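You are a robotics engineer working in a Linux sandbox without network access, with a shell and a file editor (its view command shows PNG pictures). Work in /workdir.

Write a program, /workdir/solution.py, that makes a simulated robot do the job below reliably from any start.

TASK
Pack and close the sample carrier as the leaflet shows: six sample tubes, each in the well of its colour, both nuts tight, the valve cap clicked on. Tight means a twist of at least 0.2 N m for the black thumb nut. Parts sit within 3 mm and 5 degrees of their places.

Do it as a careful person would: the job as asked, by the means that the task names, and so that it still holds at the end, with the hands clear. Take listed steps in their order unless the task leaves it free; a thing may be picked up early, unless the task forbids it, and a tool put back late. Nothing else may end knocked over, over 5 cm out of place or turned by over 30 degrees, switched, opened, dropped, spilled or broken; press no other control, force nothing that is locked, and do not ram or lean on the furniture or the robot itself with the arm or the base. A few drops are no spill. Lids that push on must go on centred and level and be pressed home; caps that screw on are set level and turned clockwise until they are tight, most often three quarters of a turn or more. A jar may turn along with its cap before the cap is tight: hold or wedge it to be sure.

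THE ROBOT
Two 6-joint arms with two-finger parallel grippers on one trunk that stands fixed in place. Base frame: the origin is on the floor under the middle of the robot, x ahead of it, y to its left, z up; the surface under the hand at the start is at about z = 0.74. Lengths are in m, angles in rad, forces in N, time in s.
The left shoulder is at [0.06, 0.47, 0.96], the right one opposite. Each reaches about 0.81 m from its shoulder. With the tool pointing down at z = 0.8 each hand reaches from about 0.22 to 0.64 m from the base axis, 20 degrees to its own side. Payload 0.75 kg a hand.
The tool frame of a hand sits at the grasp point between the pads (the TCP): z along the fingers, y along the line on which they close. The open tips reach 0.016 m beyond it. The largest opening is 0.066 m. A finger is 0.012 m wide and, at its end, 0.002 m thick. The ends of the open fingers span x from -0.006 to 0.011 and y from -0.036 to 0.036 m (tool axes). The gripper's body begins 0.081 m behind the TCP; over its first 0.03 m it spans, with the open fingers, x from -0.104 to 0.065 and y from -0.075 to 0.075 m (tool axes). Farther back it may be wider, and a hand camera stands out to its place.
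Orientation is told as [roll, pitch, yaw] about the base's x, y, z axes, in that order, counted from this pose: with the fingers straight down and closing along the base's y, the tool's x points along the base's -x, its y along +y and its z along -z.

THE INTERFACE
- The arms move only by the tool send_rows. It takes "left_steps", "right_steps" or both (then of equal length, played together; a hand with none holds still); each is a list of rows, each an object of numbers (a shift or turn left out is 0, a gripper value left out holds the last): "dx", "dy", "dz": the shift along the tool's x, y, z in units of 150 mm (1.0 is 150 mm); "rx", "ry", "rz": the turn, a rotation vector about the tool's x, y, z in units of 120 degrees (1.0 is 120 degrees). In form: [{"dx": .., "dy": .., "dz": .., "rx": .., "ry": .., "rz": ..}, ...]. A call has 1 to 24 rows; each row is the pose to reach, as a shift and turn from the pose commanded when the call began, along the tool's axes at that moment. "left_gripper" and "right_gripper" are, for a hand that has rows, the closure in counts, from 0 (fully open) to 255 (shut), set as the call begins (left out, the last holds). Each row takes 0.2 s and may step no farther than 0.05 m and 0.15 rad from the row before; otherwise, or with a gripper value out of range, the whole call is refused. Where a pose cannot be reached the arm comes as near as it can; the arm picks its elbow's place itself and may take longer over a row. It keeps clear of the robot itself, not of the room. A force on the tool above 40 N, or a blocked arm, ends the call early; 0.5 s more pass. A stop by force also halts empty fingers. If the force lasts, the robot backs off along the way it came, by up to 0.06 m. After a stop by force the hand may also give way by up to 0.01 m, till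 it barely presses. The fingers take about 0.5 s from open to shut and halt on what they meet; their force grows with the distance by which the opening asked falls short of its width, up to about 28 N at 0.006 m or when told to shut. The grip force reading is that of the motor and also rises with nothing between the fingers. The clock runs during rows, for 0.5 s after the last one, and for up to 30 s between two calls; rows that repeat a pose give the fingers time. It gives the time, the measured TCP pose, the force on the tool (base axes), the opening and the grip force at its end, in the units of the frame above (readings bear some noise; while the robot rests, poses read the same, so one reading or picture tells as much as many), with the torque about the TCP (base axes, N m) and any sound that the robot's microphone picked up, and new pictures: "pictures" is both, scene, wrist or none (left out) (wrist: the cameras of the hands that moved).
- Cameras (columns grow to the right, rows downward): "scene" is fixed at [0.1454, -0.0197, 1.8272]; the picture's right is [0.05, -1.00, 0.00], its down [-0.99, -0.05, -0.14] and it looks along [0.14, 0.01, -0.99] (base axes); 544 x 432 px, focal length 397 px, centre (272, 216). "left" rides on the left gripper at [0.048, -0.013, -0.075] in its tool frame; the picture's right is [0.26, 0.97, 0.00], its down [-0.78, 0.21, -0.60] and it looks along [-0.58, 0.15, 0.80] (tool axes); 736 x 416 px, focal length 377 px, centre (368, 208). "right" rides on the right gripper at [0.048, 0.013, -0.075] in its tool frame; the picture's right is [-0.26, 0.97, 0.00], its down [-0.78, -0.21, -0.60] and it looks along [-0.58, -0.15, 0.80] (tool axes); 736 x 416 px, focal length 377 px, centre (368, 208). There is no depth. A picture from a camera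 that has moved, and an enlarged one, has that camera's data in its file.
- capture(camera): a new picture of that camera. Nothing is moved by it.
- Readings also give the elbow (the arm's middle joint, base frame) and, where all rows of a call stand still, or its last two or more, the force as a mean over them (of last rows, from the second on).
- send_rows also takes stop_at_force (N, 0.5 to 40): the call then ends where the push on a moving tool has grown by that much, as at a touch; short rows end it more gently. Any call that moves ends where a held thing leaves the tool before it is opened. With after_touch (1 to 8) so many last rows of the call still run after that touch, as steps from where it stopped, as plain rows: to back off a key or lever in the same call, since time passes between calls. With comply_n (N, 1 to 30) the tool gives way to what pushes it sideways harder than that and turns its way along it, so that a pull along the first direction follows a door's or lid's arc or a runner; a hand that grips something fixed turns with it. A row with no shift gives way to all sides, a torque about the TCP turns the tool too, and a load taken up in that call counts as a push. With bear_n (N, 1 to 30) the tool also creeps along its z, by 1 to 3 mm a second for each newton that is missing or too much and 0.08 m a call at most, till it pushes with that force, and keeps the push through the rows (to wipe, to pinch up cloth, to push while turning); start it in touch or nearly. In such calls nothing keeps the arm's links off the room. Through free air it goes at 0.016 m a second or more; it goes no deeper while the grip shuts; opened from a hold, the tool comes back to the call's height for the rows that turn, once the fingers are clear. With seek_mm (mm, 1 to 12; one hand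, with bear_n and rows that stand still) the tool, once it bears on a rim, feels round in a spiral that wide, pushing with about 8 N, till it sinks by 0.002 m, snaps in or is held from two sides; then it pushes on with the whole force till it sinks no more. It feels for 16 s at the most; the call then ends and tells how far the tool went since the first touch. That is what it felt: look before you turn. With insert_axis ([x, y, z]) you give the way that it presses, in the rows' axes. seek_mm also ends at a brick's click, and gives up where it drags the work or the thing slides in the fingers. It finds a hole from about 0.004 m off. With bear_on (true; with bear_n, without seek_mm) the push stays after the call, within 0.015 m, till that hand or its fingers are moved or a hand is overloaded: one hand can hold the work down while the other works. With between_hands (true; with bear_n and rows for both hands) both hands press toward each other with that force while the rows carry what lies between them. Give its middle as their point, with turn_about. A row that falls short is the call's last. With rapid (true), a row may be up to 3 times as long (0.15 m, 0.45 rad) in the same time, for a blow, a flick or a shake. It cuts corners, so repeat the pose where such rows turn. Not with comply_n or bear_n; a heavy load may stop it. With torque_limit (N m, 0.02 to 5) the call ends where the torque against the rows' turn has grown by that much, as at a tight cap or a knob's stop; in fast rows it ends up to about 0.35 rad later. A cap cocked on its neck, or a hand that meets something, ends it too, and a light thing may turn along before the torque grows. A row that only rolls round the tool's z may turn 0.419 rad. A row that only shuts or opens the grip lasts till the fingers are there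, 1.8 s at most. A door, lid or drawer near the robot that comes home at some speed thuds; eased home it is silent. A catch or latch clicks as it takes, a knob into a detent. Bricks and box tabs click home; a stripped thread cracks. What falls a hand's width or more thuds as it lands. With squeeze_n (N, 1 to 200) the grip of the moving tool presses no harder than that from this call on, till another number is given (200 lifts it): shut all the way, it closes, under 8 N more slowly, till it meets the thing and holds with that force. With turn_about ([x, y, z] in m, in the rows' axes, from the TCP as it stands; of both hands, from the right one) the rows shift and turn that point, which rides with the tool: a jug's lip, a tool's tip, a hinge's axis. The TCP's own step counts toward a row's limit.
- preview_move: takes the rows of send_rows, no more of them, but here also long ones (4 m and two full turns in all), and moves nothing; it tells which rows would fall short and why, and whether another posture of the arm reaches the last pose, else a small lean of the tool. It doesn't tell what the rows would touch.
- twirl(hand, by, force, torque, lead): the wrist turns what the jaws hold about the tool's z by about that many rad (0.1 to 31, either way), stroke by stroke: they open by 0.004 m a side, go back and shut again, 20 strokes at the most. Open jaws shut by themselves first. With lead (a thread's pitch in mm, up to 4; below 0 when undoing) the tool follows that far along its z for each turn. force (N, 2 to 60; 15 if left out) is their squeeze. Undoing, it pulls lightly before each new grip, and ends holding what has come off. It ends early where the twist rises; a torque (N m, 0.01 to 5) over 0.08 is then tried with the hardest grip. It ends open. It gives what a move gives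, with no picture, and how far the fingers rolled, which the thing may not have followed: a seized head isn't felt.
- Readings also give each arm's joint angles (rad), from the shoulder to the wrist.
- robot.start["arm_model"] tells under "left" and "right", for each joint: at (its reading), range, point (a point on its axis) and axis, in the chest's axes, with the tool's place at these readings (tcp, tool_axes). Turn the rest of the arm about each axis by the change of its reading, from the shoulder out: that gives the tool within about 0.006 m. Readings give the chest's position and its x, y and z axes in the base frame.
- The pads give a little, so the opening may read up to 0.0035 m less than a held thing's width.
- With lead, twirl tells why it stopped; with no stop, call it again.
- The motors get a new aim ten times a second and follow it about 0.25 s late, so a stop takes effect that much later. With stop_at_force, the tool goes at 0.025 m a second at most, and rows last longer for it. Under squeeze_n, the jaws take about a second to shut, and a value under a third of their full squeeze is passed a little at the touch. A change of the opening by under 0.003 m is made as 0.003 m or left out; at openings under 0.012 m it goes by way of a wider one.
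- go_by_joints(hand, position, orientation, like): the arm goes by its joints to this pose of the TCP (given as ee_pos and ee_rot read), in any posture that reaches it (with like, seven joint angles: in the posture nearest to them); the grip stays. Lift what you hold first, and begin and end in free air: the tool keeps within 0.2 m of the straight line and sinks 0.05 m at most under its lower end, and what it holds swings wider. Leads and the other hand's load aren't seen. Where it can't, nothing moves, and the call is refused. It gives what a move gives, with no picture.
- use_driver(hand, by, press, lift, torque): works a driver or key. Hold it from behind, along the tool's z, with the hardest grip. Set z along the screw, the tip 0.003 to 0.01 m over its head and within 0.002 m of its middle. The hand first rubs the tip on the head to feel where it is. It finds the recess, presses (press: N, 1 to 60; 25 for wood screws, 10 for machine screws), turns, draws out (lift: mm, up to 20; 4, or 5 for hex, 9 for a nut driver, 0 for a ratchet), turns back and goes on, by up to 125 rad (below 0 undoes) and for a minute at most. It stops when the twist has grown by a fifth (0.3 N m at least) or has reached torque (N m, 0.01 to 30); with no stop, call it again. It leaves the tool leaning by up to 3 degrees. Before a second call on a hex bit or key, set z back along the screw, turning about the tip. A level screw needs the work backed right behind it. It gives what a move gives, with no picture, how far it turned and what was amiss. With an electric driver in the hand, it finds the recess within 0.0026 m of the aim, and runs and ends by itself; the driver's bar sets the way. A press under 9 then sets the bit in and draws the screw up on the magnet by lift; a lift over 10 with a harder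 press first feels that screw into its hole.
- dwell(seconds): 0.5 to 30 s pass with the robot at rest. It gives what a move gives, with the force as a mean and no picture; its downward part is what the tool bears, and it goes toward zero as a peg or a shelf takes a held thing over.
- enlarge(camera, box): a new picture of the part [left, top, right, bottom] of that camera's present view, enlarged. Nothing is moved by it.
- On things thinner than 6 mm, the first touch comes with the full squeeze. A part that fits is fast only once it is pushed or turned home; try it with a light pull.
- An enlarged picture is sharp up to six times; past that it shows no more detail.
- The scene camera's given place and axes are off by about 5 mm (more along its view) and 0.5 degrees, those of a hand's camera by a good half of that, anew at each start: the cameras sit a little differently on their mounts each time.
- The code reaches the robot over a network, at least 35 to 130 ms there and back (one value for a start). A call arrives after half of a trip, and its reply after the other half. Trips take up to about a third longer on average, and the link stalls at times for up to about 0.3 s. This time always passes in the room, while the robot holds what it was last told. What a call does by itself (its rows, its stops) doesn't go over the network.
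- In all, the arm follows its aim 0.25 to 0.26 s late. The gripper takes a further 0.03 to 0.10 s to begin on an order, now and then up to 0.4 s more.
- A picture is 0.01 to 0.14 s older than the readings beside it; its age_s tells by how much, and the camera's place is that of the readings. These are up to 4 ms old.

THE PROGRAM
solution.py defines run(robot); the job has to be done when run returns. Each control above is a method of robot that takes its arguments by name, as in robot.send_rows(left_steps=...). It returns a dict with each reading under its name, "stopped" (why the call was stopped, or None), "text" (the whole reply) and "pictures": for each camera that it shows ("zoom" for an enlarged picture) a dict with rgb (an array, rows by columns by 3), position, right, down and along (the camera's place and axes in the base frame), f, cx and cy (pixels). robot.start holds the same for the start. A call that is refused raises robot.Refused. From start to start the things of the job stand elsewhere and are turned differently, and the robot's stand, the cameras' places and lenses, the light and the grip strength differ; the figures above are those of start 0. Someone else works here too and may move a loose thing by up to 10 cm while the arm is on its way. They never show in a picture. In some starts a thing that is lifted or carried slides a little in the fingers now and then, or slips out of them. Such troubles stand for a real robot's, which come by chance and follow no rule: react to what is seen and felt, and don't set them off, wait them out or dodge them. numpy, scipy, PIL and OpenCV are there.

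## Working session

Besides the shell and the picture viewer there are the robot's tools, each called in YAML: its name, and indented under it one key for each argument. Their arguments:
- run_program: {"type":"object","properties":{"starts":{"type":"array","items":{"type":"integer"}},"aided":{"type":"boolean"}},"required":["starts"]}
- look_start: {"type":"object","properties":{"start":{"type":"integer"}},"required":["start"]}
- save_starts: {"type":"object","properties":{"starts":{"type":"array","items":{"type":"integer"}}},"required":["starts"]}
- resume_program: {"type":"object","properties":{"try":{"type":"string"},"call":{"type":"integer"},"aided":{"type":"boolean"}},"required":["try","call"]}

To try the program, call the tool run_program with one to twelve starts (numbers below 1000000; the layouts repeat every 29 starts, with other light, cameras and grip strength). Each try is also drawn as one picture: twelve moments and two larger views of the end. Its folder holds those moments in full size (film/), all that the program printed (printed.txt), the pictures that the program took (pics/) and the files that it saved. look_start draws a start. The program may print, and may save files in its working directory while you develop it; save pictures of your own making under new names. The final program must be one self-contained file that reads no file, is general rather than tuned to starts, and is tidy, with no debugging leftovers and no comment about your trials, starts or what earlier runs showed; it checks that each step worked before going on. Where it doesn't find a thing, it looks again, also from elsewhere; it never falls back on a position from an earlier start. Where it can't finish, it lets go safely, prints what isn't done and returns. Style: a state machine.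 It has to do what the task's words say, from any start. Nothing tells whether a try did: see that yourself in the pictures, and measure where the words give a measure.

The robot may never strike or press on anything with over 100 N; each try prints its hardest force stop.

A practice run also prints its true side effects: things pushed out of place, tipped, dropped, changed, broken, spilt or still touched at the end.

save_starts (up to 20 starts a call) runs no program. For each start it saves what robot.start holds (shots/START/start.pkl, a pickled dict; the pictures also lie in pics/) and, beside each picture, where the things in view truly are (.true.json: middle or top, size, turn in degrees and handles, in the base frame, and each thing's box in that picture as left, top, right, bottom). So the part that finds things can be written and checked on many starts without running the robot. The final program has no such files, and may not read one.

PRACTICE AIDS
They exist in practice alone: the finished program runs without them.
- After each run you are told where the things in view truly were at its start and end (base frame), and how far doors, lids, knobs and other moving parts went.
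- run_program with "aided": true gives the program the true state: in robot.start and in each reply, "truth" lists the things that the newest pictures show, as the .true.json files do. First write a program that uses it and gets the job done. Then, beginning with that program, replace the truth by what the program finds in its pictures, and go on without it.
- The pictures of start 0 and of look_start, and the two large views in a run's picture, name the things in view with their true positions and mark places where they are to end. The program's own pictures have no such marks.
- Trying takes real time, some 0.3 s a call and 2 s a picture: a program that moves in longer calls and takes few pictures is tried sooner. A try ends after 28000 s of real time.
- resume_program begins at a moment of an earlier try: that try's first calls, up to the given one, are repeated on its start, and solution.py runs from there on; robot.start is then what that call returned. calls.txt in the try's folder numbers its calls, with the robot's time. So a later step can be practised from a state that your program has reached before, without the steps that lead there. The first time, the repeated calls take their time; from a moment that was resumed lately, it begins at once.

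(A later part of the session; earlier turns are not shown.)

```bash
cd /workdir; cat src/g_hand.py; cat src/h_find.py
```

```text
# ---------------------------------------------------------------- handling parts

STANDING = np.array([4 * MM, 4 * MM, 1 * MM, 0.3 * DEG, 0.3 * DEG, 3 * DEG])
BASE_SLACK = np.array([2 * MM, 2 * MM, 1 * MM, 0.25 * DEG, 0.25 * DEG, 1 * DEG])
HELD = np.array([1 * MM, 1 * MM, 1 * MM, 2 * DEG, 2 * DEG, 2 * DEG])
SHAKEN = np.array([2 * MM, 2 * MM, 2 * MM, 6 * DEG, 6 * DEG, 6 * DEG])
SEATED = np.array([2 * MM, 2 * MM, 2 * MM, 1 * DEG, 1 * DEG, 1 * DEG])
NUT_GAP, PITCH = 0.035, 1 * MM


class Hand:
    """An arm at work, with the part that it holds."""

    def __init__(self, arm, eyes, bench):
        self.arm, self.eyes, self.bench = arm, eyes, bench
        self.part = self.held = None
        self.rest = shift(*arm.shoulder + [0.17, 0, 0.05]) @ pointing(0)

    @property
    def carried(self):
        return self.arm.pose @ self.held

    def look(self, points=None):
        return self.eyes.look(self.arm, points)

    def raised(self, pose, height):
        """The pose lifted to that height, and drawn toward the shoulder if it is out of reach there."""
        pose = shift(z=max(height - pose[2, 3], 0)) @ pose
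        inward = -5 * MM * spokes(self.arm.heading_to(pose[:3, 3]))
        for _ in range(16):
            if self.arm.joints(pose)[2] > JOINT_LOW[2] - 0.05:
                break
            pose = shift(*inward) @ pose
        return pose

    def travel(self, pose):
        """Up, across and down to the pose, over all that stands between."""
        arm, top = self.arm, TABLE + 0.125
        if self.bench.base.pose is not None:
            posts = np.r_[self.bench.posts(self.part), PLATFORM]
            track = np.linspace(arm.goal[:2, 3], pose[:2, 3], 20)
            apart = np.linalg.norm(track[:, None] - posts[:, :2], axis=2).min(0) - posts[:, 2]
            reach = 0.09 + min(flat(track[-1] - track[0]), 0.1) + (self.part.radius if self.part else 0)
            top = posts[apart < reach, 4].max(initial=TABLE + 0.03)
        bulk = hand_points(arm.gap)
        if self.part:
            bulk = np.r_[bulk, self.part.bounds(self.held, 0)]
        height = top + 0.025 - min((bulk @ end[2, :3]).min() for end in (arm.goal, pose))
        if arm.goal[2, 3] < height - 0.003:
            arm.line(self.raised(arm.goal, height), pace=0.03)
        arm.swing(self.raised(pose, height))
        if pose[2, 3] < height - 0.003:
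            arm.line(pose, pace=0.025)

    def park(self):
        if flat(self.arm.goal[:3, 3] - self.rest[:3, 3]) > 0.03:
            self.travel(self.rest)

    def face(self, target, heading, lean, height):
        """Takes the camera to where it sees the target, as near to the wished pose as the arm can."""
        arm = self.arm
        tries = [(abs(turned) + 2 * abs(leant) + 4 * lifted, gaze(arm, target, heading + turned, lean + leant, height + lifted))
                 for turned in np.arange(-6, 6) * 30 * DEG for leant in np.arange(-2, 4) * 10 * DEG for lifted in (0, 0.04)]
        foot = np.array([[target[0] - 0.01, target[1], TABLE + 0.02]])
        tries = [(cost + 4 * crosses(foot, (pose @ arm.lens())[:3, 3], PLATFORM)[0], pose) for cost, pose in tries
                 if arm.margin(pose) > 0.03 and pose[0, 3] < max(target[0], 0.4) + 0.02]
        if not tries:
            raise Setback(f'the {arm.side} hand cannot look there')
        arm.grip(FULL_GAP, rows=1)
        self.travel(min(tries, key=by_score)[1])

    def watch(self, target):
        """Looks at the target from the side, out of the other arm's way."""
        self.face(target, self.arm.heading_to(target) + 15 * DEG * self.arm.sign, 35 * DEG, target[2] + 0.17)

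    def survey(self, aside, height):
        """Views along the hand's half of the table, shifted aside."""
        self.arm.grip(FULL_GAP, rows=1)
        views = []
        for pose in survey_poses(self.arm, aside, height):
            self.arm.swing(pose)
            views.append(self.look())
            keep('survey', views[-1], cam=self.arm.side)  # dev
        mark_tints(views)
        return views

    def locate(self, part, window):
        """Finds a part on the table anew in the hand's camera."""
        view = self.look(part.bounds(part.pose, window + 0.005))
        fit = found_near(view, part.shape, part.pose, Z * part.height / 2, window, slack_as_posed(STANDING, part.pose))
        keep('locate', view, name=part.name, fit=fit.pose, guess=part.pose)  # dev
        say('locate', (fit.pose - part.pose)[:3, 3] * 1000, fit.support, fit.count)  # dev
        if fit.refutes(0.3):
            part.missed_at.append(part.pose)
            raise Setback(f'the {part.name} is not where it was seen')
        part.pose = fit.pose if 4 * DEG < tilt_of(part.pose) < 30 * DEG else levelled(fit.pose)

    def pick(self, part, take):
        arm, relative = self.arm, inv(part.pose) @ take
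        self.face(part.middle, yaw_of(take @ DOWN), 5 * DEG, max(0.885, TABLE + 2 * part.radius + part.height / 2))
        self.locate(part, 0.012)
        arm.grip(part.width + OPEN_BY, rows=1)
        hover = 0.008 + (2 * part.radius if lies(part.pose) else part.height - part.tips)
        self.travel(shift(z=hover) @ part.pose @ relative)
        rough = part.pose
        self.locate(part, 0.003)
        if part.radius > 0.05:
            part.pose = rough
        take = part.pose @ relative
        part.handled = True
        arm.line(take, pace=0.006)
        if np.linalg.norm(arm.miss(Z * PAD)) > 2 * MM:
            arm.trim += 0.7 * (arm.joints(take) - arm.q)
            arm.settle(take, [Z * PAD], 1.5 * MM)
        before = arm.pose
        gap = arm.grip(0, rows=5, squeeze_n=8 if part.name == 'gasket' else 200)
        say('gap', gap * 1000, err(arm))  # dev
        if not part.width - 0.006 < gap < part.width + 0.004:
            raise Setback(f'the {part.name} was not gripped')
        self.part, self.held = part, inv(before) @ part.pose
        self.held[1, 3] = inv(relative)[1, 3]
        arm.load = part.mass
        arm.line(shift(z=0.03) @ arm.goal, pace=0.008)

    def study_hold(self, views):
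        """Measures how the part sits in the fingers; it may have slid down or swung."""
        shape, guess, grip = self.part.shape, self.carried, carry(self.arm.pose, Z * PAD)
        pivot, starts = carry(inv(guess), grip), [shift(z=-slid * MM) @ guess for slid in (0, 3, 6, 9)]
        if 3 * DEG < tilt_of(guess) < 60 * DEG:
            starts.insert(1, shift(*grip) @ turn(np.cross(guess[:3, 2], Z)) @ shift(*-grip) @ guess)
        fit = likeliest([refine(views, shape, start, HELD, pivot=pivot) for start in starts]
                        + [refine(views, shape, start, SHAKEN, (6, 4, 3, 2, 1.2, 0.7, 0.5), pivot) for start in starts[:2]])
        [keep('hold', view, name=self.part.name, fit=fit.pose, guess=guess) for view in views]  # dev
        say('hold', untwist(inv(guess) @ fit.pose) * UNITS, fit.support, fit.count)  # dev
        self.held = inv(self.arm.pose) @ fit.pose

    def aim(self, near, goal):
        """The tool pose close to near that brings the held part to the goal."""
        pose = near @ self.held
        tool = turn(np.cross(pose[:3, 2], goal[:3, 2])) @ near
        if self.part.name == 'bell':
            tool = turn(Z * wrapped(yaw_of(goal) - yaw_of(pose), np.pi)) @ tool
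        return shift(*goal[:3, 3] - (tool @ self.held)[:3, 3]) @ tool

    def let_go(self, pose):
        arm, part = self.arm, self.part
        arm.grip(arm.gap + RELEASE_BY + 0.002, rows=3)
        part.pose, self.part, arm.load = pose, None, 0.0
        arm.line(shift(z=0.03) @ arm.goal, pace=0.01)

    def put_down(self, put, goal):
        arm = self.arm
        self.travel(shift(z=0.03) @ self.aim(put, goal))
        self.study_hold([self.look(self.part.bounds(self.carried, 0.012))])
        put = self.aim(put, goal)
        arm.line(shift(z=0.008) @ put, pace=0.008)
        arm.line(shift(z=-0.002 - arm.miss(0 * Z)[2]) @ put, pace=0.003)
        say('put down', (self.carried - goal)[:3, 3] * 1000)  # dev
        self.let_go(shift(z=goal[2, 3] - self.carried[2, 3]) @ levelled(self.carried))

    def come_free(self):
        """After a setback: notes a lost part, opens empty fingers and rises clear."""
        arm = self.arm
        if self.part and arm.gap < self.part.width - 0.006:
            self.part, arm.load = None, 0.0
        if not self.part and 0.003 < arm.gap < 0.04:
            arm.grip(arm.gap + 0.008, rows=3)
        if arm.astray or arm.pose[2, 3] < TABLE + 0.2:
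            arm.back_off(0.04)

    # ------------------------------------------------------------ parts that drop into the base

    def see_base(self, watcher):
        """A picture of the base with the held part over it, and the base's pose as it shows there."""
        base = self.bench.base
        view = watcher.look(np.r_[around(base.place, 0.075 if watcher is self else 0.12, 0, 0.035),
                                  self.part.bounds(self.carried, 0.005)])
        clear = view.hidden.copy()
        for hull in self.part.hulls(self.carried, 3 * MM):
            view.hide(hull)
        for part in self.bench.packed:
            for hull in part.hulls(part.pose) if part.name != 'gasket' else ():
                view.hide(hull)
        fit = refine([view], base.shape, base.pose, BASE_SLACK, (3, 2, 1.2, 0.7, 0.5))
        keep('base', view, name='base', fit=fit.pose, guess=base.pose, hidden=view.hidden > 0)  # dev
        say('base', watcher.arm.side, untwist(inv(base.pose) @ fit.pose) * UNITS, fit.support, fit.count)  # dev
        view.hidden = clear
        return view, fit

    def line_up(self, put, watchers):
        """Measures the held part against the base; gives the tool's pose for its release."""
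        sights = [self.see_base(watcher) for watcher in (*watchers, self)]
        if sights[0][1].refutes(0.2):
            raise Setback('the base is not where it was seen')
        base = sights[0][1].pose
        for view, fit in sights:
            view.pose = base @ inv(fit.pose) @ view.pose
        self.study_hold([view for view, _ in sights])
        self.bench.set_base(base)
        return self.aim(put, self.part.release(base))

    def enter(self, tool):
        """Lowers the held part past a rim, rubbing it round there if it is stopped; gives whether it went in."""
        arm, foot = self.arm, self.held[:3, 3]
        arm.line(tool, pace=0.002)
        say('entering', arm.miss(foot) * 1000)  # dev
        if arm.miss(foot)[2] > 0.003:
            arm.line(*[shift(*spokes(angle) * (0.5 + angle / 12) * MM) @ spun(tool, np.sin(1.5 * angle) * DEG, carry(tool, foot))
                       for angle in np.arange(17) * 45 * DEG], tool)
            say('rubbed', arm.miss(foot) * 1000)  # dev
        return arm.miss(foot)[2] < 0.0035

    def seat(self, put, watchers):
        arm, part, base = self.arm, self.part, self.bench.base
        depth = part.entry - (part.release(base.pose)[2, 3] - TABLE)
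        put = self.aim(put, part.release(base.pose))
        self.travel(shift(z=depth + 0.012) @ put)
        for _ in range(5):
            put = self.line_up(put, watchers)
            feet = carry(self.held, STUDS if part.name == 'bell' else [0 * Z])
            arm.settle(shift(z=depth + 0.0025) @ put, feet, part.play)
            if part.name == 'gasket':
                return arm.line(shift(z=-0.004) @ put, pace=0.002)
            if self.enter(shift(z=depth - 0.006) @ put):
                arm.line(shift(z=-0.003) @ put, pace=0.004)
                say('home', arm.miss(self.held[:3, 3]) * 1000)  # dev
                if arm.miss(self.held[:3, 3])[2] < 0.006:
                    return None
            arm.line(shift(z=depth + 0.012) @ put, pace=0.008)
        raise Setback(f'the {part.name} does not go in')

    def see_packed(self, part):
        """The part's pose as the camera shows it at its place on the base, or stuck above that; None if it does not."""
        home = part.home(self.bench.base.pose)
        view, top = self.look(part.bounds(home, 0.012)), Z * part.tips * (part.name != 'bell')
        shape = flange_shape if part.name == 'bell' else self.bench.shape_among_packed(part)
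        starts = [home] + [sought(view, shape, shift(z=rise * MM) @ home, top, 0.008) for rise in (0, 6, 12)]
        fit = likeliest([refine([view], shape, start, SEATED, (3, 2, 1.2, 0.7, 0.5), top) for start in starts])
        keep('check', view, name=part.name, fit=fit.pose, guess=home)  # dev
        say('CHECK', untwist(inv(home) @ fit.pose) * UNITS, fit.support, fit.count)  # dev
        return fit.pose if fit.support > 0.33 else None

    def see_gasket(self):
        """The gasket's pose in the base's frame, or None if it is not round the block or on it."""
        base = self.bench.base
        self.face(base.place + Z * 0.025, self.arm.heading_to(base.place), 10 * DEG, TABLE + 0.17)
        view = self.look(around(base.place, 0.09, 0, 0.05))
        seen = refine([view], base.shape, base.pose, BASE_SLACK, (3, 2, 1.2, 0.7, 0.5)).pose
        guesses = [shift(z=PLATE_TOP), shift(z=BLOCK_TOP)] + [
            shift(*Z * (PLATE_TOP + rise) - aside * high) @ turn(np.cross(high, Z) * rise / GASKET_WALL)
            for rise, aside in ((0.008, 0), (0.012, 0.004), (0.014, 0.012)) for high in spokes(np.arange(8) * 45 * DEG)]
        fit = max((refine([view], gasket_round_block(guess), seen @ guess, 2 * HELD, (4, 3, 2, 1.2, 0.7)) for guess in guesses),
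                  key=by_support)
        keep('check', view, name='gasket', fit=fit.pose)  # dev
        say('gasket', (inv(seen) @ fit.pose)[:3, 3] * 1000, tilt_of(inv(seen) @ fit.pose) / DEG, bearing(-fit.pose[:3, 2]) / DEG, fit.support, fit.count)  # dev
        return inv(seen) @ fit.pose if fit.support > 0.35 else None

    def press(self, tool, gap, load=0.0):
        """Pushes down with the fingertips a little past the tool pose; load is the weight to add."""
        arm = self.arm
        arm.grip(gap, rows=1)
        self.travel(shift(z=0.025) @ tool)
        arm.settle(shift(z=0.017) @ tool, [Z * TIP], 1.2 * MM)
        arm.line(shift(z=-0.006) @ tool, pace=0.003)
        if load:
            arm.load = -load
            arm.line(arm.goal, arm.goal)
            arm.load = 0.0
        say('pressed', gap, tilt_of(tool @ DOWN) / DEG, err(arm))  # dev
        arm.line(shift(z=0.03) @ tool)

    # ------------------------------------------------------------ nuts and valve cap

    def see_carrier(self, view, nut):
        """The closed carrier's pose as it shows round the nut's stud."""
        base = self.bench.base
        start = sought(view, carrier_shape, base.pose, nut.station + Z * 0.022, 0.007)
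        fit = max((refine([view], carrier_shape, guess, BASE_SLACK, (3, 2, 1.2, 0.7, 0.5)) for guess in (base.pose, start)),
                  key=by_support)
        keep('carrier', view, name='carrier', fit=fit.pose)  # dev
        say('carrier', untwist(inv(base.pose) @ fit.pose) * UNITS, fit.support, fit.count)  # dev
        if fit.support < 0.15:
< truncated lines 285-349 >
...roud -= sunk
            nut.pose = shift(*-0.5 * aside * arm.pose[:2, 1], -sunk) @ nut.pose
            top = tool_on(nut, nut.place - 2.5 * MM * Z, strokes.heading, strokes.lean)
            shares = np.r_[1, np.linspace(1, 0, 9), 0]
            arm.send(arm.aims_for([arm.joints(spun(top, -strokes.arc * share, nut.place)) for share in shares]), NUT_GAP)
            if slipped:
                say('slipped', turned / DEG)  # dev
                break
        arm.line(shift(z=0.03) @ arm.goal, pace=0.01)
        return turned, False

    def tow(self, nut, path):
        """Drags the carrier by the nut; the soft arm trails, so it is sent on by what it falls short."""
        arm = self.arm
        arm.grip(NUT_GAP, rows=1, squeeze_n=200)
        self.travel(shift(z=0.033) @ path[0])
        before = nut.place.copy()
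        self.see_nut(nut)
        path = [shift(*nut.place - before) @ pose for pose in path]
        arm.line(path[0], pace=0.006)
        arm.grip(0)
        arm.line(*path[1:], pace=0.008)
        arm.line(shift(*np.clip(-arm.miss(0 * Z)[:2], -0.03, 0.03)) @ arm.goal, pace=0.005)
        say('towed', (arm.pose - path[-1])[:3, 3] * 1000, arm.gap * 1000)  # dev
        arm.line(shift(z=path[-1][2, 3] - arm.pose[2, 3]) @ arm.pose, pace=0.008)
        arm.grip(NUT_GAP + 0.003)
        arm.line(shift(z=0.04) @ arm.goal, pace=0.01)
        self.bench.set_base(path[-1] @ inv(path[0]) @ self.bench.base.pose)

    def click_on(self, put):
        """Pushes the held cap onto the valve's stem, harder and harder until it is heard to click."""
        arm, cap, bell = self.arm, self.part, self.bench['bell']
        goal = cap.home(self.bench.base.pose)
        for _ in range(4):
            self.travel(shift(z=0.035) @ self.aim(put, goal))
            view = self.look_past_held(around(goal[:3, 3], 0.025, 0.025, 0.01))
            start = sought(view, knob_shape, bell.pose, Z * 0.111, 0.007)
            knob = refine([view], knob_shape, start, [4 * MM, 4 * MM, 0.3 * MM, 0.001, 0.001, 0.001])
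            keep('knob', view, name='knob', fit=knob.pose)  # dev
            say('knob', (knob.pose - bell.pose)[:3, 3] * 1000, knob.support, knob.count)  # dev
            goal = shift(*carry(knob.pose, Z * 0.111))
            put = self.aim(put, goal)
            arm.settle(shift(z=0.0125) @ put, [self.held[:3, 3]], cap.play)
            clicks = arm.link.clicks
            arm.line(put, pace=0.002)
            say('on', (self.carried - goal)[:3, 3] * 1000)  # dev
            if self.carried[2, 3] - goal[2, 3] < 0.007:
                for load in (1.0, 1.5, 2.0, 2.5):
                    if arm.link.clicks == clicks:
                        arm.load = -load
                        arm.line(put, put)
                        say('push', load, (self.carried - goal)[:3, 3] * 1000, arm.link.clicks - clicks)  # dev
                arm.load = 0.0
                return arm.line(put)
        raise Setback('the valve cap does not go onto its stem')


# ---------------------------------------------------------------- finding the parts on the table

PALETTE = dict(table=(200, 188, 160), grey=(190, 189, 181), beads=(195, 160, 115), red=(240, 90, 85),
               orange=(265, 160, 75), yellow=(265, 240, 105), green=(105, 165, 110), blue=(100, 140, 220),
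               purple=(150, 105, 190))
TINTS = (*PALETTE, 'white', 'dark')
UNSEEN = len(TINTS)
PAINTS = {**{tint: tint for tint in TINTS}, 'white': 'white grey', 'orange': 'orange beads'}
RESTING = np.array([5 * MM, 5 * MM, 0.2 * MM, 0.001, 0.001, 0.08])


def chroma(rgb):
    rgb = np.asarray(rgb, np.float32) + 3
    return rgb / rgb.sum(-1, keepdims=True)


def mark_tints(views):
    """Names the colour of each pixel in one camera's views, with the table as the measure of light and cast."""
    fingers = np.max([view.cue('bright') for view in views], 0)
    fingers = cv2.dilate(np.uint8(fingers < 0.45 * np.percentile(fingers, 75)), np.ones((7, 7))) > 0
    samples = np.array([view.rgb[~fingers][::23] for view in views])
    table = np.median(samples.reshape(-1, 3), 0)
    palette = chroma(list(PALETTE.values()))
    for view, colours in zip(views, samples):
        apart = np.linalg.norm(chroma(colours) - chroma(table), axis=1)
        smooth = view.cue('any')
        rgb = smooth * np.float32(PALETTE['table'] / np.median(colours[apart <= np.percentile(apart, 30)], 0))
        tints = (2 * chroma(rgb) @ palette.T - np.square(palette).sum(1)).argmax(-1)
        level = rgb.max(-1)
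        tints[(tints == TINTS.index('grey')) & (level > 215) | (smooth.min(-1) > 235 * view.gain)] = TINTS.index('white')
        tints[(tints <= TINTS.index('grey')) & (level < 110) | (level < 45)] = TINTS.index('dark')
        tints[fingers] = UNSEEN
        view.hidden, view.tints = np.float32(fingers), np.uint8(tints)


def ring(*radii, at=(0, 0)):
    return np.concatenate([at + radius * MM * spokes(np.arange(1 + 3 * radius) * 2 * np.pi / (1 + 3 * radius))[:, :2]
                           for radius in radii])


def strip(start, end, *sides):
    return np.array([(x, y) for x in np.arange(start, end + 1) for y in sides]) * MM


def belt(discs, *margins):
    return np.concatenate([rounded(np.array(discs) + [0, 0, margin * MM], 0, '').points[:, :2] for margin in margins])


def tube_marks(colour):
    paint = PAINTS[colour]
    return [(60, ring(4, 8, 10), paint, 1), (28, ring(5, 10, 12), 'not table', 0.75), (56, ring(0, 4, 8), colour, 0.6),
            (60, ring(19), 'not ' + paint, 0.6), (15, ring(24, 34), 'table', 0.6)]


def standing_marks():
    """What shows each part, in the order of search: heights in mm, places, their tints, the share that is enough."""
    metal = 'white grey'
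    nut = [(12, ring(5, 8, 10), 'dark', 1), (12, ring(18), 'not dark', 1), (0, ring(22), 'table', 0.7)]
    return {
        'base': [(33, ring(10, 30, 40, 48), 'not table white', 1), (33, ring(20, 35, 50), 'not table white grey dark', 0.2),
                 (15, belt(PLATE, -6), metal, 1), (15, ring(10, 20, at=(0.085, 0)), metal, 1),
                 (15, ring(10, 20, at=(-0.085, 0)), metal, 1), (5, belt(PLATE, 10), 'table', 0.9)],
        'holder': [(18, belt(RACK, -4), 'grey', 0.9), (18, strip(-80, 80, -22, 22), 'grey dark', 0.9),
                   (5, belt(RACK, 10), 'table', 0.9)],
        'keeper': [(3, ring(26, 34, 43), metal, 1), (3, ring(34, 43), 'white', 0.8), (0, ring(53, 57), 'table', 1)],
        'bell': [(8, belt(FLANGE, -5), metal, 1), (8, ring(8, at=(0.09, 0)), metal, 0.8), (8, ring(8, at=(-0.09, 0)), metal, 0.8),
                 (4, belt(FLANGE, 7), 'table', 0.8), (105, ring(0, 5, 10), metal + ' dark', 0.7)],
        'gasket': [(13, ring(55, 56, 57), 'green', 1), (13, ring(47, 66), 'not green', 1)],
        **{f'{colour} tube': tube_marks(colour) for colour in ('purple', *COLOURS) if colour != 'white'},
        'desiccant': [(25, ring(0, 4, 8), 'beads orange', 0.7), (55, ring(0, 4, 8), 'beads orange', 0.6),
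                      (82, ring(0, 4, 8), 'not beads orange', 1), (82, ring(0, 4, 8), 'not table', 0.6), (15, ring(24, 34), 'table', 0.6),
                      (50, ring(19), 'not beads orange', 0.7)],
        'white tube': tube_marks('white'),
        'first nut': nut,
        'second nut': nut,
        'valve cap': [(11, ring(0, 3, 5), 'red', 1), (11, ring(14), 'not red', 1), (0, ring(18), 'table', 0.7)]}


def lying_marks(part):
    """The same for a part on its side, with its axis along x; none for one that cannot lie so."""
    if part.name == 'desiccant':
        return [(11, strip(14, 40, -6, 0, 6), 'beads orange', 0.9), (11, strip(44, 70, -6, 0, 6), 'beads orange', 0.9),
                (11, np.r_[strip(-6, 6, 0), strip(78, 90, 0)], 'not beads orange', 0.9),
                (11, strip(0, 84, -18, 18), 'table', 0.7)]
    if part.is_tube:
        paint = PAINTS[part.name.split()[0]]
        return [(14, strip(20, 38, -10, 0, 10), paint + ' white grey', 0.8), (14, strip(53, 60, -7, 0, 7), paint, 0.9),
                (14, strip(67, 72, -6, 0, 6), 'not ' + paint, 0.8), (14, strip(0, 10, -6, 0, 6), 'not ' + paint, 0.6),
                (14, strip(15, 62, -20, 20), 'table', 0.7)]
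    return []


MARKS = standing_marks()


class Survey:
    """Views of the table from above, in which the parts are sought by their colours."""
    CORNER, SPAN = np.array([0.15, -0.55]), np.array([0.65, 1.3])

    def __init__(self, views):
        self.views = views
        self.tints = [view.tints.copy() for view in views]

    def counts(self, height, names, step):
        """For each place at that height, how many views show one of those tints, and how many show it at all."""
        plane = np.array([[0, step, self.CORNER[0]], [step, 0, self.CORNER[1]], [0, 0, TABLE + height], [0, 0, 1]])
        wanted = np.zeros(256, np.uint8)
        wanted[:UNSEEN] = np.isin(TINTS, names.split()) != names.startswith('not')
        agree = seen = 0
        for view, tints in zip(self.views, self.tints):
            lens = np.c_[view.f * np.eye(3, 2), [*view.centre, 1]]
            laid = cv2.warpPerspective(tints, lens @ inv(view.pose)[:3] @ plane, np.int32(self.SPAN / step)[::-1].tolist(),
                                       flags=cv2.INTER_NEAREST | cv2.WARP_INVERSE_MAP, borderValue=UNSEEN)
            agree, seen = agree + cv2.LUT(laid, wanted), seen + np.uint8(laid < UNSEEN)
        return np.dstack([agree, seen]).astype(np.float32)

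    @staticmethod
    def shares(counts, cells):
        """The share of views that agree with a mark, for every place of its part; little seen counts for little."""
        cells = np.round(cells).astype(int)
        reach = abs(cells).max()
        kernel = np.zeros((2 * reach + 1,) * 2, np.float32)
        np.add.at(kernel, tuple((cells + reach).T), 1 / len(cells))
        sums = np.maximum(cv2.filter2D(counts, -1, kernel, borderType=cv2.BORDER_CONSTANT), 0)
        return (sums[..., 0] + 0.08) / (sums[..., 1] + 0.3)

    def candidates(self, marks, yaws, near=None):
        """Scores and poses of the places where the marks agree best, the best first; near narrows the search."""
        step = 0.005 if abs(marks[-1][1]).max() > 0.09 or len(marks) > 4 and len(yaws) > 1 else 0.0025
        counts, scores = [self.counts(height * MM, names, step) for height, _, names, _ in marks], []
        for yaw in yaws:
            shares = np.minimum([self.shares(count, places @ turn(Z * yaw)[:2, :2].T / step) / enough
                                 for count, (_, places, _, enough) in zip(counts, marks)], 1)
            scores.append(np.sqrt(shares.min(0) * shares.mean(0)))
        best, turns = np.max(scores, 0), np.argmax(scores, 0)
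        if near is not None:
            best *= np.linalg.norm(self.CORNER + step * np.dstack(np.indices(best.shape)) - near[:2], axis=2) < 0.14
        for _ in range(4):
            cell = np.unravel_index(best.argmax(), best.shape)
            if best[cell] > 0.52:
                yield best[cell], upright([*self.CORNER + step * np.array(cell), TABLE], yaws[turns[cell]])
            cv2.circle(best, (int(cell[1]), int(cell[0])), int(0.02 / step), 0, -1)

    def proven(self, part, shape, pose):
        """The pose fitted to the shape's edges, and the share of these that show."""
        middle = carry(pose, [Z * part.height / 2])
        views = [view for view in self.views if view.shows(view.pixels(middle))[0]] or self.views
        fit = refine(views, shape, pose, slack_as_posed(RESTING, pose), (6, 4, 3, 2))
        return fit.support, levelled(fit.pose)

    def seek(self, part, marks, shape, foot=lambda place: 0.0):
        """How well the part shows where it shows best, and its pose there; foot tells on what it stands at a place."""
        turnable = part.radius > 0.07
        postures = [(marks, HEADINGS / 2 if turnable else [0.0], np.eye(4))]
        if part.handled and lying_marks(part):
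            postures.append((lying_marks(part), HEADINGS, shift(z=part.radius) @ turn(Y * np.pi / 2)))
        found = [(0.0, None)]
        for marks, yaws, posture in postures:
            for score, pose in self.candidates(marks, yaws):
                support, pose = self.proven(part, shape, shift(z=foot(pose[:3, 3])) @ pose @ posture)
                doubts = sum(flat(pose[:3, 3] - old[:3, 3]) < 0.015 and lies(old) == lies(pose) for old in part.missed_at)
                found.append((0.6 * score + 0.4 * support - 0.1 * doubts, pose))
                if found[-1][0] > 0.8:
                    break
        return max(found, key=by_score)

    def follow(self, base):
        """How well the base's outline shows where it was or not far from there, and its pose."""
        best = self.proven(base, plate_shape, base.pose)
        if best[0] < 0.6:
            for _, place in self.candidates(MARKS['base'][2:], HEADINGS / 2, base.place):
                for yaw in (0, -7, 7, -14, 14):
                    if best[0] < 0.6:
                        rough = self.proven(base, plate_shape, spun(place, yaw * DEG))[1]
                        best = max(best, self.proven(base, plate_shape, rough), key=by_score)
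        return best[0], spun(best[1], np.pi * round(wrapped(yaw_of(base.pose) - yaw_of(best[1])) / np.pi))

    def share(self, place, height, places, names):
        """The share of pixels at those places round a place that have one of the tints."""
        points = np.c_[places + place[:2], np.full(len(places), TABLE + height)]
        tints = []
        for view in self.views:
            pixels = view.pixels(points)
            tints += [TINTS[view.tints[row, column]] for column, row in np.int32(pixels[view.shows(pixels)].round())]
        return np.isin(tints, names.split()).sum() / (len(tints) + 1)

    def table_front(self, nearest):
        """How far ahead the table begins: the last rise in brightness all across, short of the nearest thing on it."""
        aheads = np.arange(0.13, nearest + 0.02, 0.004)
        grid, rises = np.stack(np.meshgrid(aheads, np.arange(-0.2, 0.3, 0.01), TABLE), -1)[:, :, 0], []
        for view in self.views:
            pixels = view.pixels(grid)
            level = np.ma.array(np.log(sample(view.cue('bright'), pixels) + 10), mask=~view.shows(pixels))
            rises.append(level[:, 6:] - level[:, :-6])
        edges = aheads[3:-3][np.ma.median(np.ma.concatenate(rises), 0).filled(0) > 0.2]
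        return edges[-1] - 0.01 if len(edges) else nearest - 0.01

    def account_for(self, part):
        """Blanks a part that is known, so that it is not taken for another."""
        for view, tints in zip(self.views, self.tints):
            covered = np.zeros_like(tints)
            for hull in part.hulls(part.pose, 2 * MM):
                cv2.fillConvexPoly(covered, cv2.convexHull(np.int32(view.pixels(hull))), 1)
            if part.name == 'holder':
                tints[(covered > 0) & np.isin(tints, [TINTS.index('grey'), TINTS.index('dark')])] = TINTS.index('table')
            else:
                tints[covered > 0] = UNSEEN
```

```bash
cd /workdir; cat src/a_head.py src/b_arm.py; cat exp/s6.py
```

```text
"""Packs and closes the sample carrier with two soft six-joint arms."""
from collections import Counter
from contextlib import suppress
from dataclasses import dataclass, field
from enum import Enum, auto

import cv2
import numpy as np
from scipy.optimize import linear_sum_assignment
from scipy.spatial.transform import Rotation

MM = 0.001
DEG = np.pi / 180
TABLE = 0.74
X, Y, Z = np.eye(3)


class Setback(Exception):
    """A step did not work, but may be tried again."""


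class Stopped(Setback):
    """The robot ended a move early."""


class GiveUp(Exception):
    """The job cannot be finished."""


# ---------------------------------------------------------------- rigid motions (4 x 4 matrices)

def shift(x=0.0, y=0.0, z=0.0):
    pose = np.eye(4)
    pose[:3, 3] = x, y, z
    return pose


def turn(vector):
    pose = np.eye(4)
    pose[:3, :3] = cv2.Rodrigues(np.asarray(vector, float))[0]
    return pose


def twist(six):
    return shift(*six[:3]) @ turn(six[3:])


def untwist(pose):
    return np.r_[pose[:3, 3], Rotation.from_matrix(pose[:3, :3]).as_rotvec()]


def inv(pose):
    back = np.eye(4)
    back[:3, :3] = pose[:3, :3].T
    back[:3, 3] = -pose[:3, 3] @ pose[:3, :3]
    return back


def carry(pose, points):
    return np.asarray(points) @ pose[:3, :3].T + pose[:3, 3]


def blend(first, second, share):
    return first @ twist(share * untwist(inv(first) @ second))


def upright(place, yaw=0.0):
    return shift(*place) @ turn(Z * yaw)


def yaw_of(pose):
    return np.arctan2(pose[1, 0], pose[0, 0])


def wrapped(angle, period=2 * np.pi):
    return (angle + period / 2) % period - period / 2


def spun(pose, angle, centre=None):
    """The pose turned about an upright axis through the centre, or through its own origin."""
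    centre = pose[:3, 3] if centre is None else centre
    return upright(centre, angle) @ shift(*-centre) @ pose


def tilt_of(pose):
    return np.arccos(np.clip(pose[2, 2], -1, 1))


def lies(pose):
    return pose[2, 2] < 0.5


def bearing(vector):
    return np.arctan2(vector[1], vector[0])


def levelled(pose):
    """The nearest pose in which a thing stands or lies on a level top."""
    if lies(pose):
        return upright(pose[:3, 3], bearing(pose[:3, 2])) @ turn(Y * np.pi / 2)
    return upright(pose[:3, 3], yaw_of(pose))


def pointing(heading, lean=0.0):
    """Tool with its fingers down, leaning toward the heading; the camera is then underneath."""
    return turn(Z * heading) @ turn(Y * (np.pi - lean))


def by_score(entry):
    return entry[0]


def unit(vectors):
    return vectors / (np.linalg.norm(vectors, axis=-1, keepdims=True) + 1e-12)


def spokes(angles):
    angles = np.asarray(angles, float)
    return np.stack([np.cos(angles), np.sin(angles), np.zeros_like(angles)], -1)


def flat(vector):
    return float(np.hypot(vector[0], vector[1]))


def around(place, radius, below=0.0, above=0.0):
    ring = np.asarray(place) + radius * spokes(np.arange(8) * np.pi / 4)
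    return np.r_[ring - Z * below, ring + Z * above]


# ---------------------------------------------------------------- the arms

ELBOW = np.array([0.05955, 0.0, 0.3])
UPPER_ARM, ELBOW_OFFSET = np.linalg.norm(ELBOW), np.arctan2(ELBOW[0], ELBOW[2])
FOREARM, HAND = 0.3, 0.1997
JOINT_LOW = np.array([-2.2, -1.7, 0.62, -1.5, 0.22, -2.9])
JOINT_HIGH = np.array([2.2, 1.15, 2.7, 1.5, 2.1, 2.9])
SHAKE_LOOSE = np.array([0.004, 0, 0, 0.008, 0.006, 0.012])
FULL_GAP = 0.066
DOWN = turn(Y * np.pi)
ERROR_SIZES = np.r_[[1.2 * DEG] * 3, [3 * DEG] * 3, [4 * MM] * 3, [0.4 * DEG] * 3, [4 * MM] * 3, [0.3 * DEG] * 3]


def links(q):
    upper = turn(Z * q[0]) @ turn(Y * q[1])
    fore = upper @ shift(*ELBOW) @ turn(Y * q[2])
    wrist = fore @ shift(z=FOREARM) @ turn(Z * q[3])
    return upper, fore, wrist, wrist @ turn(Y * q[4]) @ turn(Z * q[5]) @ shift(z=HAND)


def forward(q):
    return links(q)[3]


def inverse(pose):
    wrist = pose[:3, 3] - HAND * pose[:3, 2]
    bend = np.arccos(np.clip((wrist @ wrist - UPPER_ARM ** 2 - FOREARM ** 2) / (2 * UPPER_ARM * FOREARM), -1, 1))
    slope = np.arctan2(flat(wrist), wrist[2]) - np.arctan2(FOREARM * np.sin(bend), UPPER_ARM + FOREARM * np.cos(bend))
    swing = np.arctan2(wrist[1], wrist[0])
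    rest = (turn(Y * -(slope + bend)) @ turn(Z * -swing) @ pose)[:3, :3]
    return np.array([swing, slope - ELBOW_OFFSET, bend + ELBOW_OFFSET, np.arctan2(rest[1, 2], rest[0, 2]),
                     np.arccos(np.clip(rest[2, 2], -1, 1)), np.arctan2(rest[2, 1], -rest[2, 0])])


def joint_axes(q):
    upper, fore, wrist, tool = links(q)
    axes = np.array([Z, upper[:3, 1], upper[:3, 1], fore[:3, 2], wrist[:3, 1], tool[:3, 2]])
    return axes, np.array([0 * Z, 0 * Z, fore[:3, 3]] + [wrist[:3, 3]] * 3), tool


def sag_and_friction(q, load):
    """How far each soft joint hangs past its aim, and how far it trails it while it moves."""
    axes, pivots, tool = joint_axes(q)
    masses = [(0.8, 0.7 * pivots[2], 2), (0.55, pivots[2] + 0.14 * axes[3], 3), (0.15, pivots[3], 3),
              (0.75, carry(tool, [-0.015, 0, -0.11]), 6), (load, tool[:3, 3], 6)]
    torque = np.zeros(6)
    for mass, centre, borne_by in masses:
        arm = centre - pivots[:borne_by]
        torque[:borne_by] += 9.81 * mass * (arm[:, 0] * axes[:borne_by, 1] - arm[:, 1] * axes[:borne_by, 0])
    friction = np.array([6.0, 1.6, 4.5, 2.5, 3.0, 6.0]) + np.array([0, 1.55, 1.55, 0, 0, 0]) * abs(torque)
    return torque * [0, 2.9, 3.0, 8, 8, 0] / 1000, friction / 1000


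class Arm:
    """One arm. Poses are true ones: the errors of its readings are learnt from pictures."""

    def __init__(self, link, side):
        self.link, self.side = link, side
        self.sign = 1 if side == 'left' else -1
        self.shoulder = np.array([0.06, 0.47 * self.sign, 0.96])
        self.errors = np.zeros(18)
        self.ordered = None
        self.way = np.zeros(6)
        self.trim = np.zeros(6)
        self.load = 0.0
        self.astray = False
        self.goal = self.pose
        self.told_lens = inv(self.pose) @ camera_pose(link.reply['pictures'][side])

    @property
    def q(self):
        """Joint readings, sharpened with the finer reading of the tool's place."""
        reply = self.link.reply
        q = np.array(reply[self.side + '_joint angles'])[[0, 1, 3, 4, 5, 6]] * np.where([1, 0, 0, 1, 0, 1], -self.sign, 1)
        axes, pivots, tool = joint_axes(q)
        lever = np.cross(axes, tool[:3, 3] - pivots)
        miss = reply[self.side + '_ee_pos'] - self.shoulder - tool[:3, 3]
        return q + np.linalg.solve(lever @ lever.T + 0.04 * np.eye(6), lever @ miss)

    @property
    def pose(self):
        return self.tool_at(self.q)

    @property
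    def gap(self):
        return self.link.reply[self.side + '_finger_gap']

    def mount(self, errors):
        return shift(*self.shoulder) @ twist(errors[6:12])

    def tool_at(self, q, errors=None):
        errors = self.errors if errors is None else errors
        return self.mount(errors) @ forward(q + errors[:6])

    def lens(self, errors=None):
        """The hand camera in the tool's frame."""
        return self.told_lens @ twist((self.errors if errors is None else errors)[12:])

    def camera(self, q, errors=None):
        return self.tool_at(q, errors) @ self.lens(errors)

    def joints(self, pose):
        return inverse(inv(self.mount(self.errors)) @ pose) - self.errors[:6]

    def margin(self, pose):
        """How far the pose is inside the joints' useful range (rad); below zero it is out of reach."""
        q = self.joints(pose)
        return float(np.minimum(q - JOINT_LOW, JOINT_HIGH - q).min())

    def link_blocks(self):
        """Points round the upper arm and round the forearm."""
        joints = joint_axes(self.q + self.errors[:6])[1][1:4] + self.shoulder
        ball = 0.042 * np.r_[spokes(np.arange(6) * 60 * DEG), [Z, -Z]]
        return [np.r_[first + ball, second + ball] for first, second in zip(joints, joints[1:])]

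    def heading_to(self, place):
        return bearing(place - self.shoulder)

    def as_read(self, q):
        return shift(*self.shoulder) @ forward(q)

    def jump(self, pose):
        """Goes through free air to a pose, which also tells anew what the motors are aiming at."""
        q = self.joints(pose)
        aim = self.as_read(q - sag_and_friction(q, self.load)[0])
        self.link.call('go_by_joints', hand=self.side, position=aim[:3, 3].tolist(),
                       orientation=Rotation.from_matrix((aim @ inv(DOWN))[:3, :3]).as_euler('xyz').tolist())
        self.ordered, self.goal, self.way, self.trim, self.astray = aim, pose, np.zeros(6), np.zeros(6), False

    def back_off(self, rise):
        """Rises from wherever the arm was stopped, away from the other one if need be, and takes up its aim anew."""
        for way in (Z * rise, *[0.03 * Z + 0.04 * self.sign * Y] * 4):
            step = way @ self.pose[:3, :3] / 0.15
            self.link.call('send_rows', **{self.side + '_steps': [dict(zip(('dx', 'dy', 'dz'), (step * share).tolist()))
                                                                  for share in (0.25, 0.5, 0.75, 1, 1)]})
            self.astray = True
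            with suppress(Setback):
                return self.jump(self.pose)
        raise Setback(f'the {self.side} arm does not come free')

    def send(self, aims, gap=None, **options):
        """Plays poses (as the readings would give them) as rows, with the fingers going to that gap."""
        if gap is not None:
            options[self.side + '_gripper'] = int(round(255 * np.clip(1 - gap / FULL_GAP, 0, 1)))
        rows, last = [], self.ordered
        for aim in aims:
            step = untwist(inv(last) @ aim)
            count = int(max(np.linalg.norm(step[:3]) / 0.048, np.linalg.norm(step[3:]) / 0.145)) + 1
            rows += [blend(last, aim, (i + 1) / count) for i in range(count)]
            last = aim
        while rows:
            steps = [untwist(inv(self.ordered) @ row) / np.repeat([0.15, 120 * DEG], 3) for row in rows[:24]]
            count = next((i for i, step in enumerate(steps) if np.linalg.norm(step[3:]) > 1), len(steps))
            options[self.side + '_steps'] = [dict(zip(('dx', 'dy', 'dz', 'rx', 'ry', 'rz'), step.tolist()))
                                             for step in steps[:count]]
            reply = self.link.call('send_rows', **options)
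            self.ordered, rows = rows[count - 1], rows[count:]
            if reply['stopped']:
                self.astray = True
                raise Stopped(reply['stopped'])

    def aims_for(self, path):
        """Leads each joint along a list of joint angles by its sag and its friction."""
        aims, last = [], self.joints(self.goal)
        for q in path:
            self.way = np.clip(self.way + (q - last) / 0.0015, -1, 1)
            sag, friction = sag_and_friction(q, self.load)
            aims.append(self.as_read(q - sag + self.way * friction + self.trim))
            last = q
        self.goal = self.tool_at(last)
        return aims

    def straight(self, last, poses, pace):
        """Joint angles along straight lines through the poses, pace metres apart, the last ones twice."""
        path = []
        for pose in poses:
            step = untwist(inv(last) @ pose)
            count = int(max(np.linalg.norm(step[:3]) / pace, np.linalg.norm(step[3:]) / 0.12)) + 1
            path += [self.joints(blend(last, pose, (i + 1) / count)) for i in range(count)]
            last = pose
        return path + path[-1:]

    def line(self, *poses, pace=0.02):
        self.send(self.aims_for(self.straight(self.goal, poses, pace)))

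    def swing(self, pose, pace=0.035):
        """A long move, eased at both ends: straight if the arm can do that, else by the joints."""
        first, last = self.joints(self.goal), self.joints(pose)
        count = int(1.2 * max(np.linalg.norm(pose[:3, 3] - self.goal[:3, 3]) / pace, abs(last - first).max() / 0.13)) + 2
        shares = np.linspace(0, 1, count + 1)[1:]
        shares -= 0.08 * np.sin(2 * np.pi * shares)
        by_joints = (last - first) @ [1, 0, 0, 0, 0, -1]
        spin = by_joints + wrapped(yaw_of(pose @ inv(self.goal)) - by_joints)
        unspun = spun(pose, -spin)
        poses = [spun(blend(self.goal, unspun, share), share * spin) for share in shares]
        path = np.array([self.joints(step) for step in poses])
        if min(map(self.margin, poses)) < -0.08 or abs(np.diff([first, *path], axis=0)).max() > 0.3:
            path = first + shares[:, None] * (last - first)
        self.trim = np.zeros(6)
        self.send(self.aims_for([*path, last]))
        if np.linalg.norm(self.miss(0 * Z)) > 0.035:
            self.astray = True
            raise Stopped(f'the {self.side} arm did not get where it was sent')

    def miss(self, point):
        """How far a point that rides with the tool is from where it was sent."""
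        return carry(self.pose, point) - carry(self.goal, point)

    def settle(self, pose, points, tolerance, rise=0.008):
        """Comes down to the pose until the points that ride with the tool are that near their places.

        The joints stick, so each try starts afresh from a little way off in all of them.
        """
        for attempt in range(6):
            away = self.joints(shift(z=rise) @ pose) + SHAKE_LOOSE
            self.send(self.aims_for([away] * 2 + self.straight(self.tool_at(away), [pose], 0.004)))
            miss = max(flat(self.miss(point)) for point in points)
            if miss < tolerance * (1 + attempt / 4):
                break
            self.trim += (0.9 if attempt == 0 else 0.5) * np.clip(self.joints(pose) - self.q, -0.015, 0.015)
        say('settle', attempt, miss * 1000)  # dev

    def grip(self, gap, rows=4, **options):
        self.send([self.ordered] * rows, gap, **options)
        return self.gap


class Link:
    """The calls to the robot, and its latest readings."""

    def __init__(self, robot):
        self.robot, self.reply, self.clicks = robot, robot.start, 0

    def call(self, name, **arguments):
        try:
            reply = getattr(self.robot, name)(**arguments)
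        except self.robot.Refused as refusal:
            raise Setback(f'{name} was refused: {refusal}')
        if 'left_ee_pos' in reply:
            self.reply = reply
            self.clicks += any(sound in reply['text'] for sound in ('snap', 'click'))
        spy(name, reply)  # dev
        return reply

from show import *
import os
ims=[]; P['stud']=stud_shape
def studded(station):
    def shape(eye):
        s=stud_shape(eye-station-Z*.029); s.points=s.points+station+Z*.029
        return joined([carrier_shape(eye),s])
    return shape
T=0
for d in sorted(glob.glob('/workdir/runs/03[0124]_*')):
    if not os.path.exists(d+'/log.pkl'): continue
    L=load(os.path.basename(d)); st=None
    for k,e in enumerate(L):
        if e['tag']=='state': st=pickle.loads(e['snap'])
        if e['tag']!='carrier' or st['state']!='SET_NUT': continue
        v=e['v']; station=st['parts'][st['part']]['station']; base=st['parts']['base']['pose']; at=station+Z*.029
        nxt=next((x for x in L[k:] if x['tag']=='nut' and x['name']==st['part']),None)
        ref=nxt['fit'][:2,3]
        f=lambda p:'%4.1f'%(flat(np.r_[carry(p,at)[:2]-ref,0])*1000)
        t=time.time(); sh=studded(station)
        start=sought(v,sh,base,at,.009)
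        starts=[base,start]+[shift(*3*MM*r)@start for r in spokes(np.arange(6)*60*DEG)]
        fits=[refine([v],sh,g,BASE_SLACK*[1,1,1,1,1,2],(3,2,1.2,.7,.5),at) for g in starts]
        b=max(fits,key=by_support); T+=time.time()-t
        print(e['run'],k,st['part'][:3],st['plan']['arm'][0],'old',f(e['fit']),'| new',f(b.pose),'%.2f'%b.support,b.count,' '.join('%s/%.2f'%(f(x.pose).strip(),x.support) for x in fits))
        del e['v']
print(T)
```

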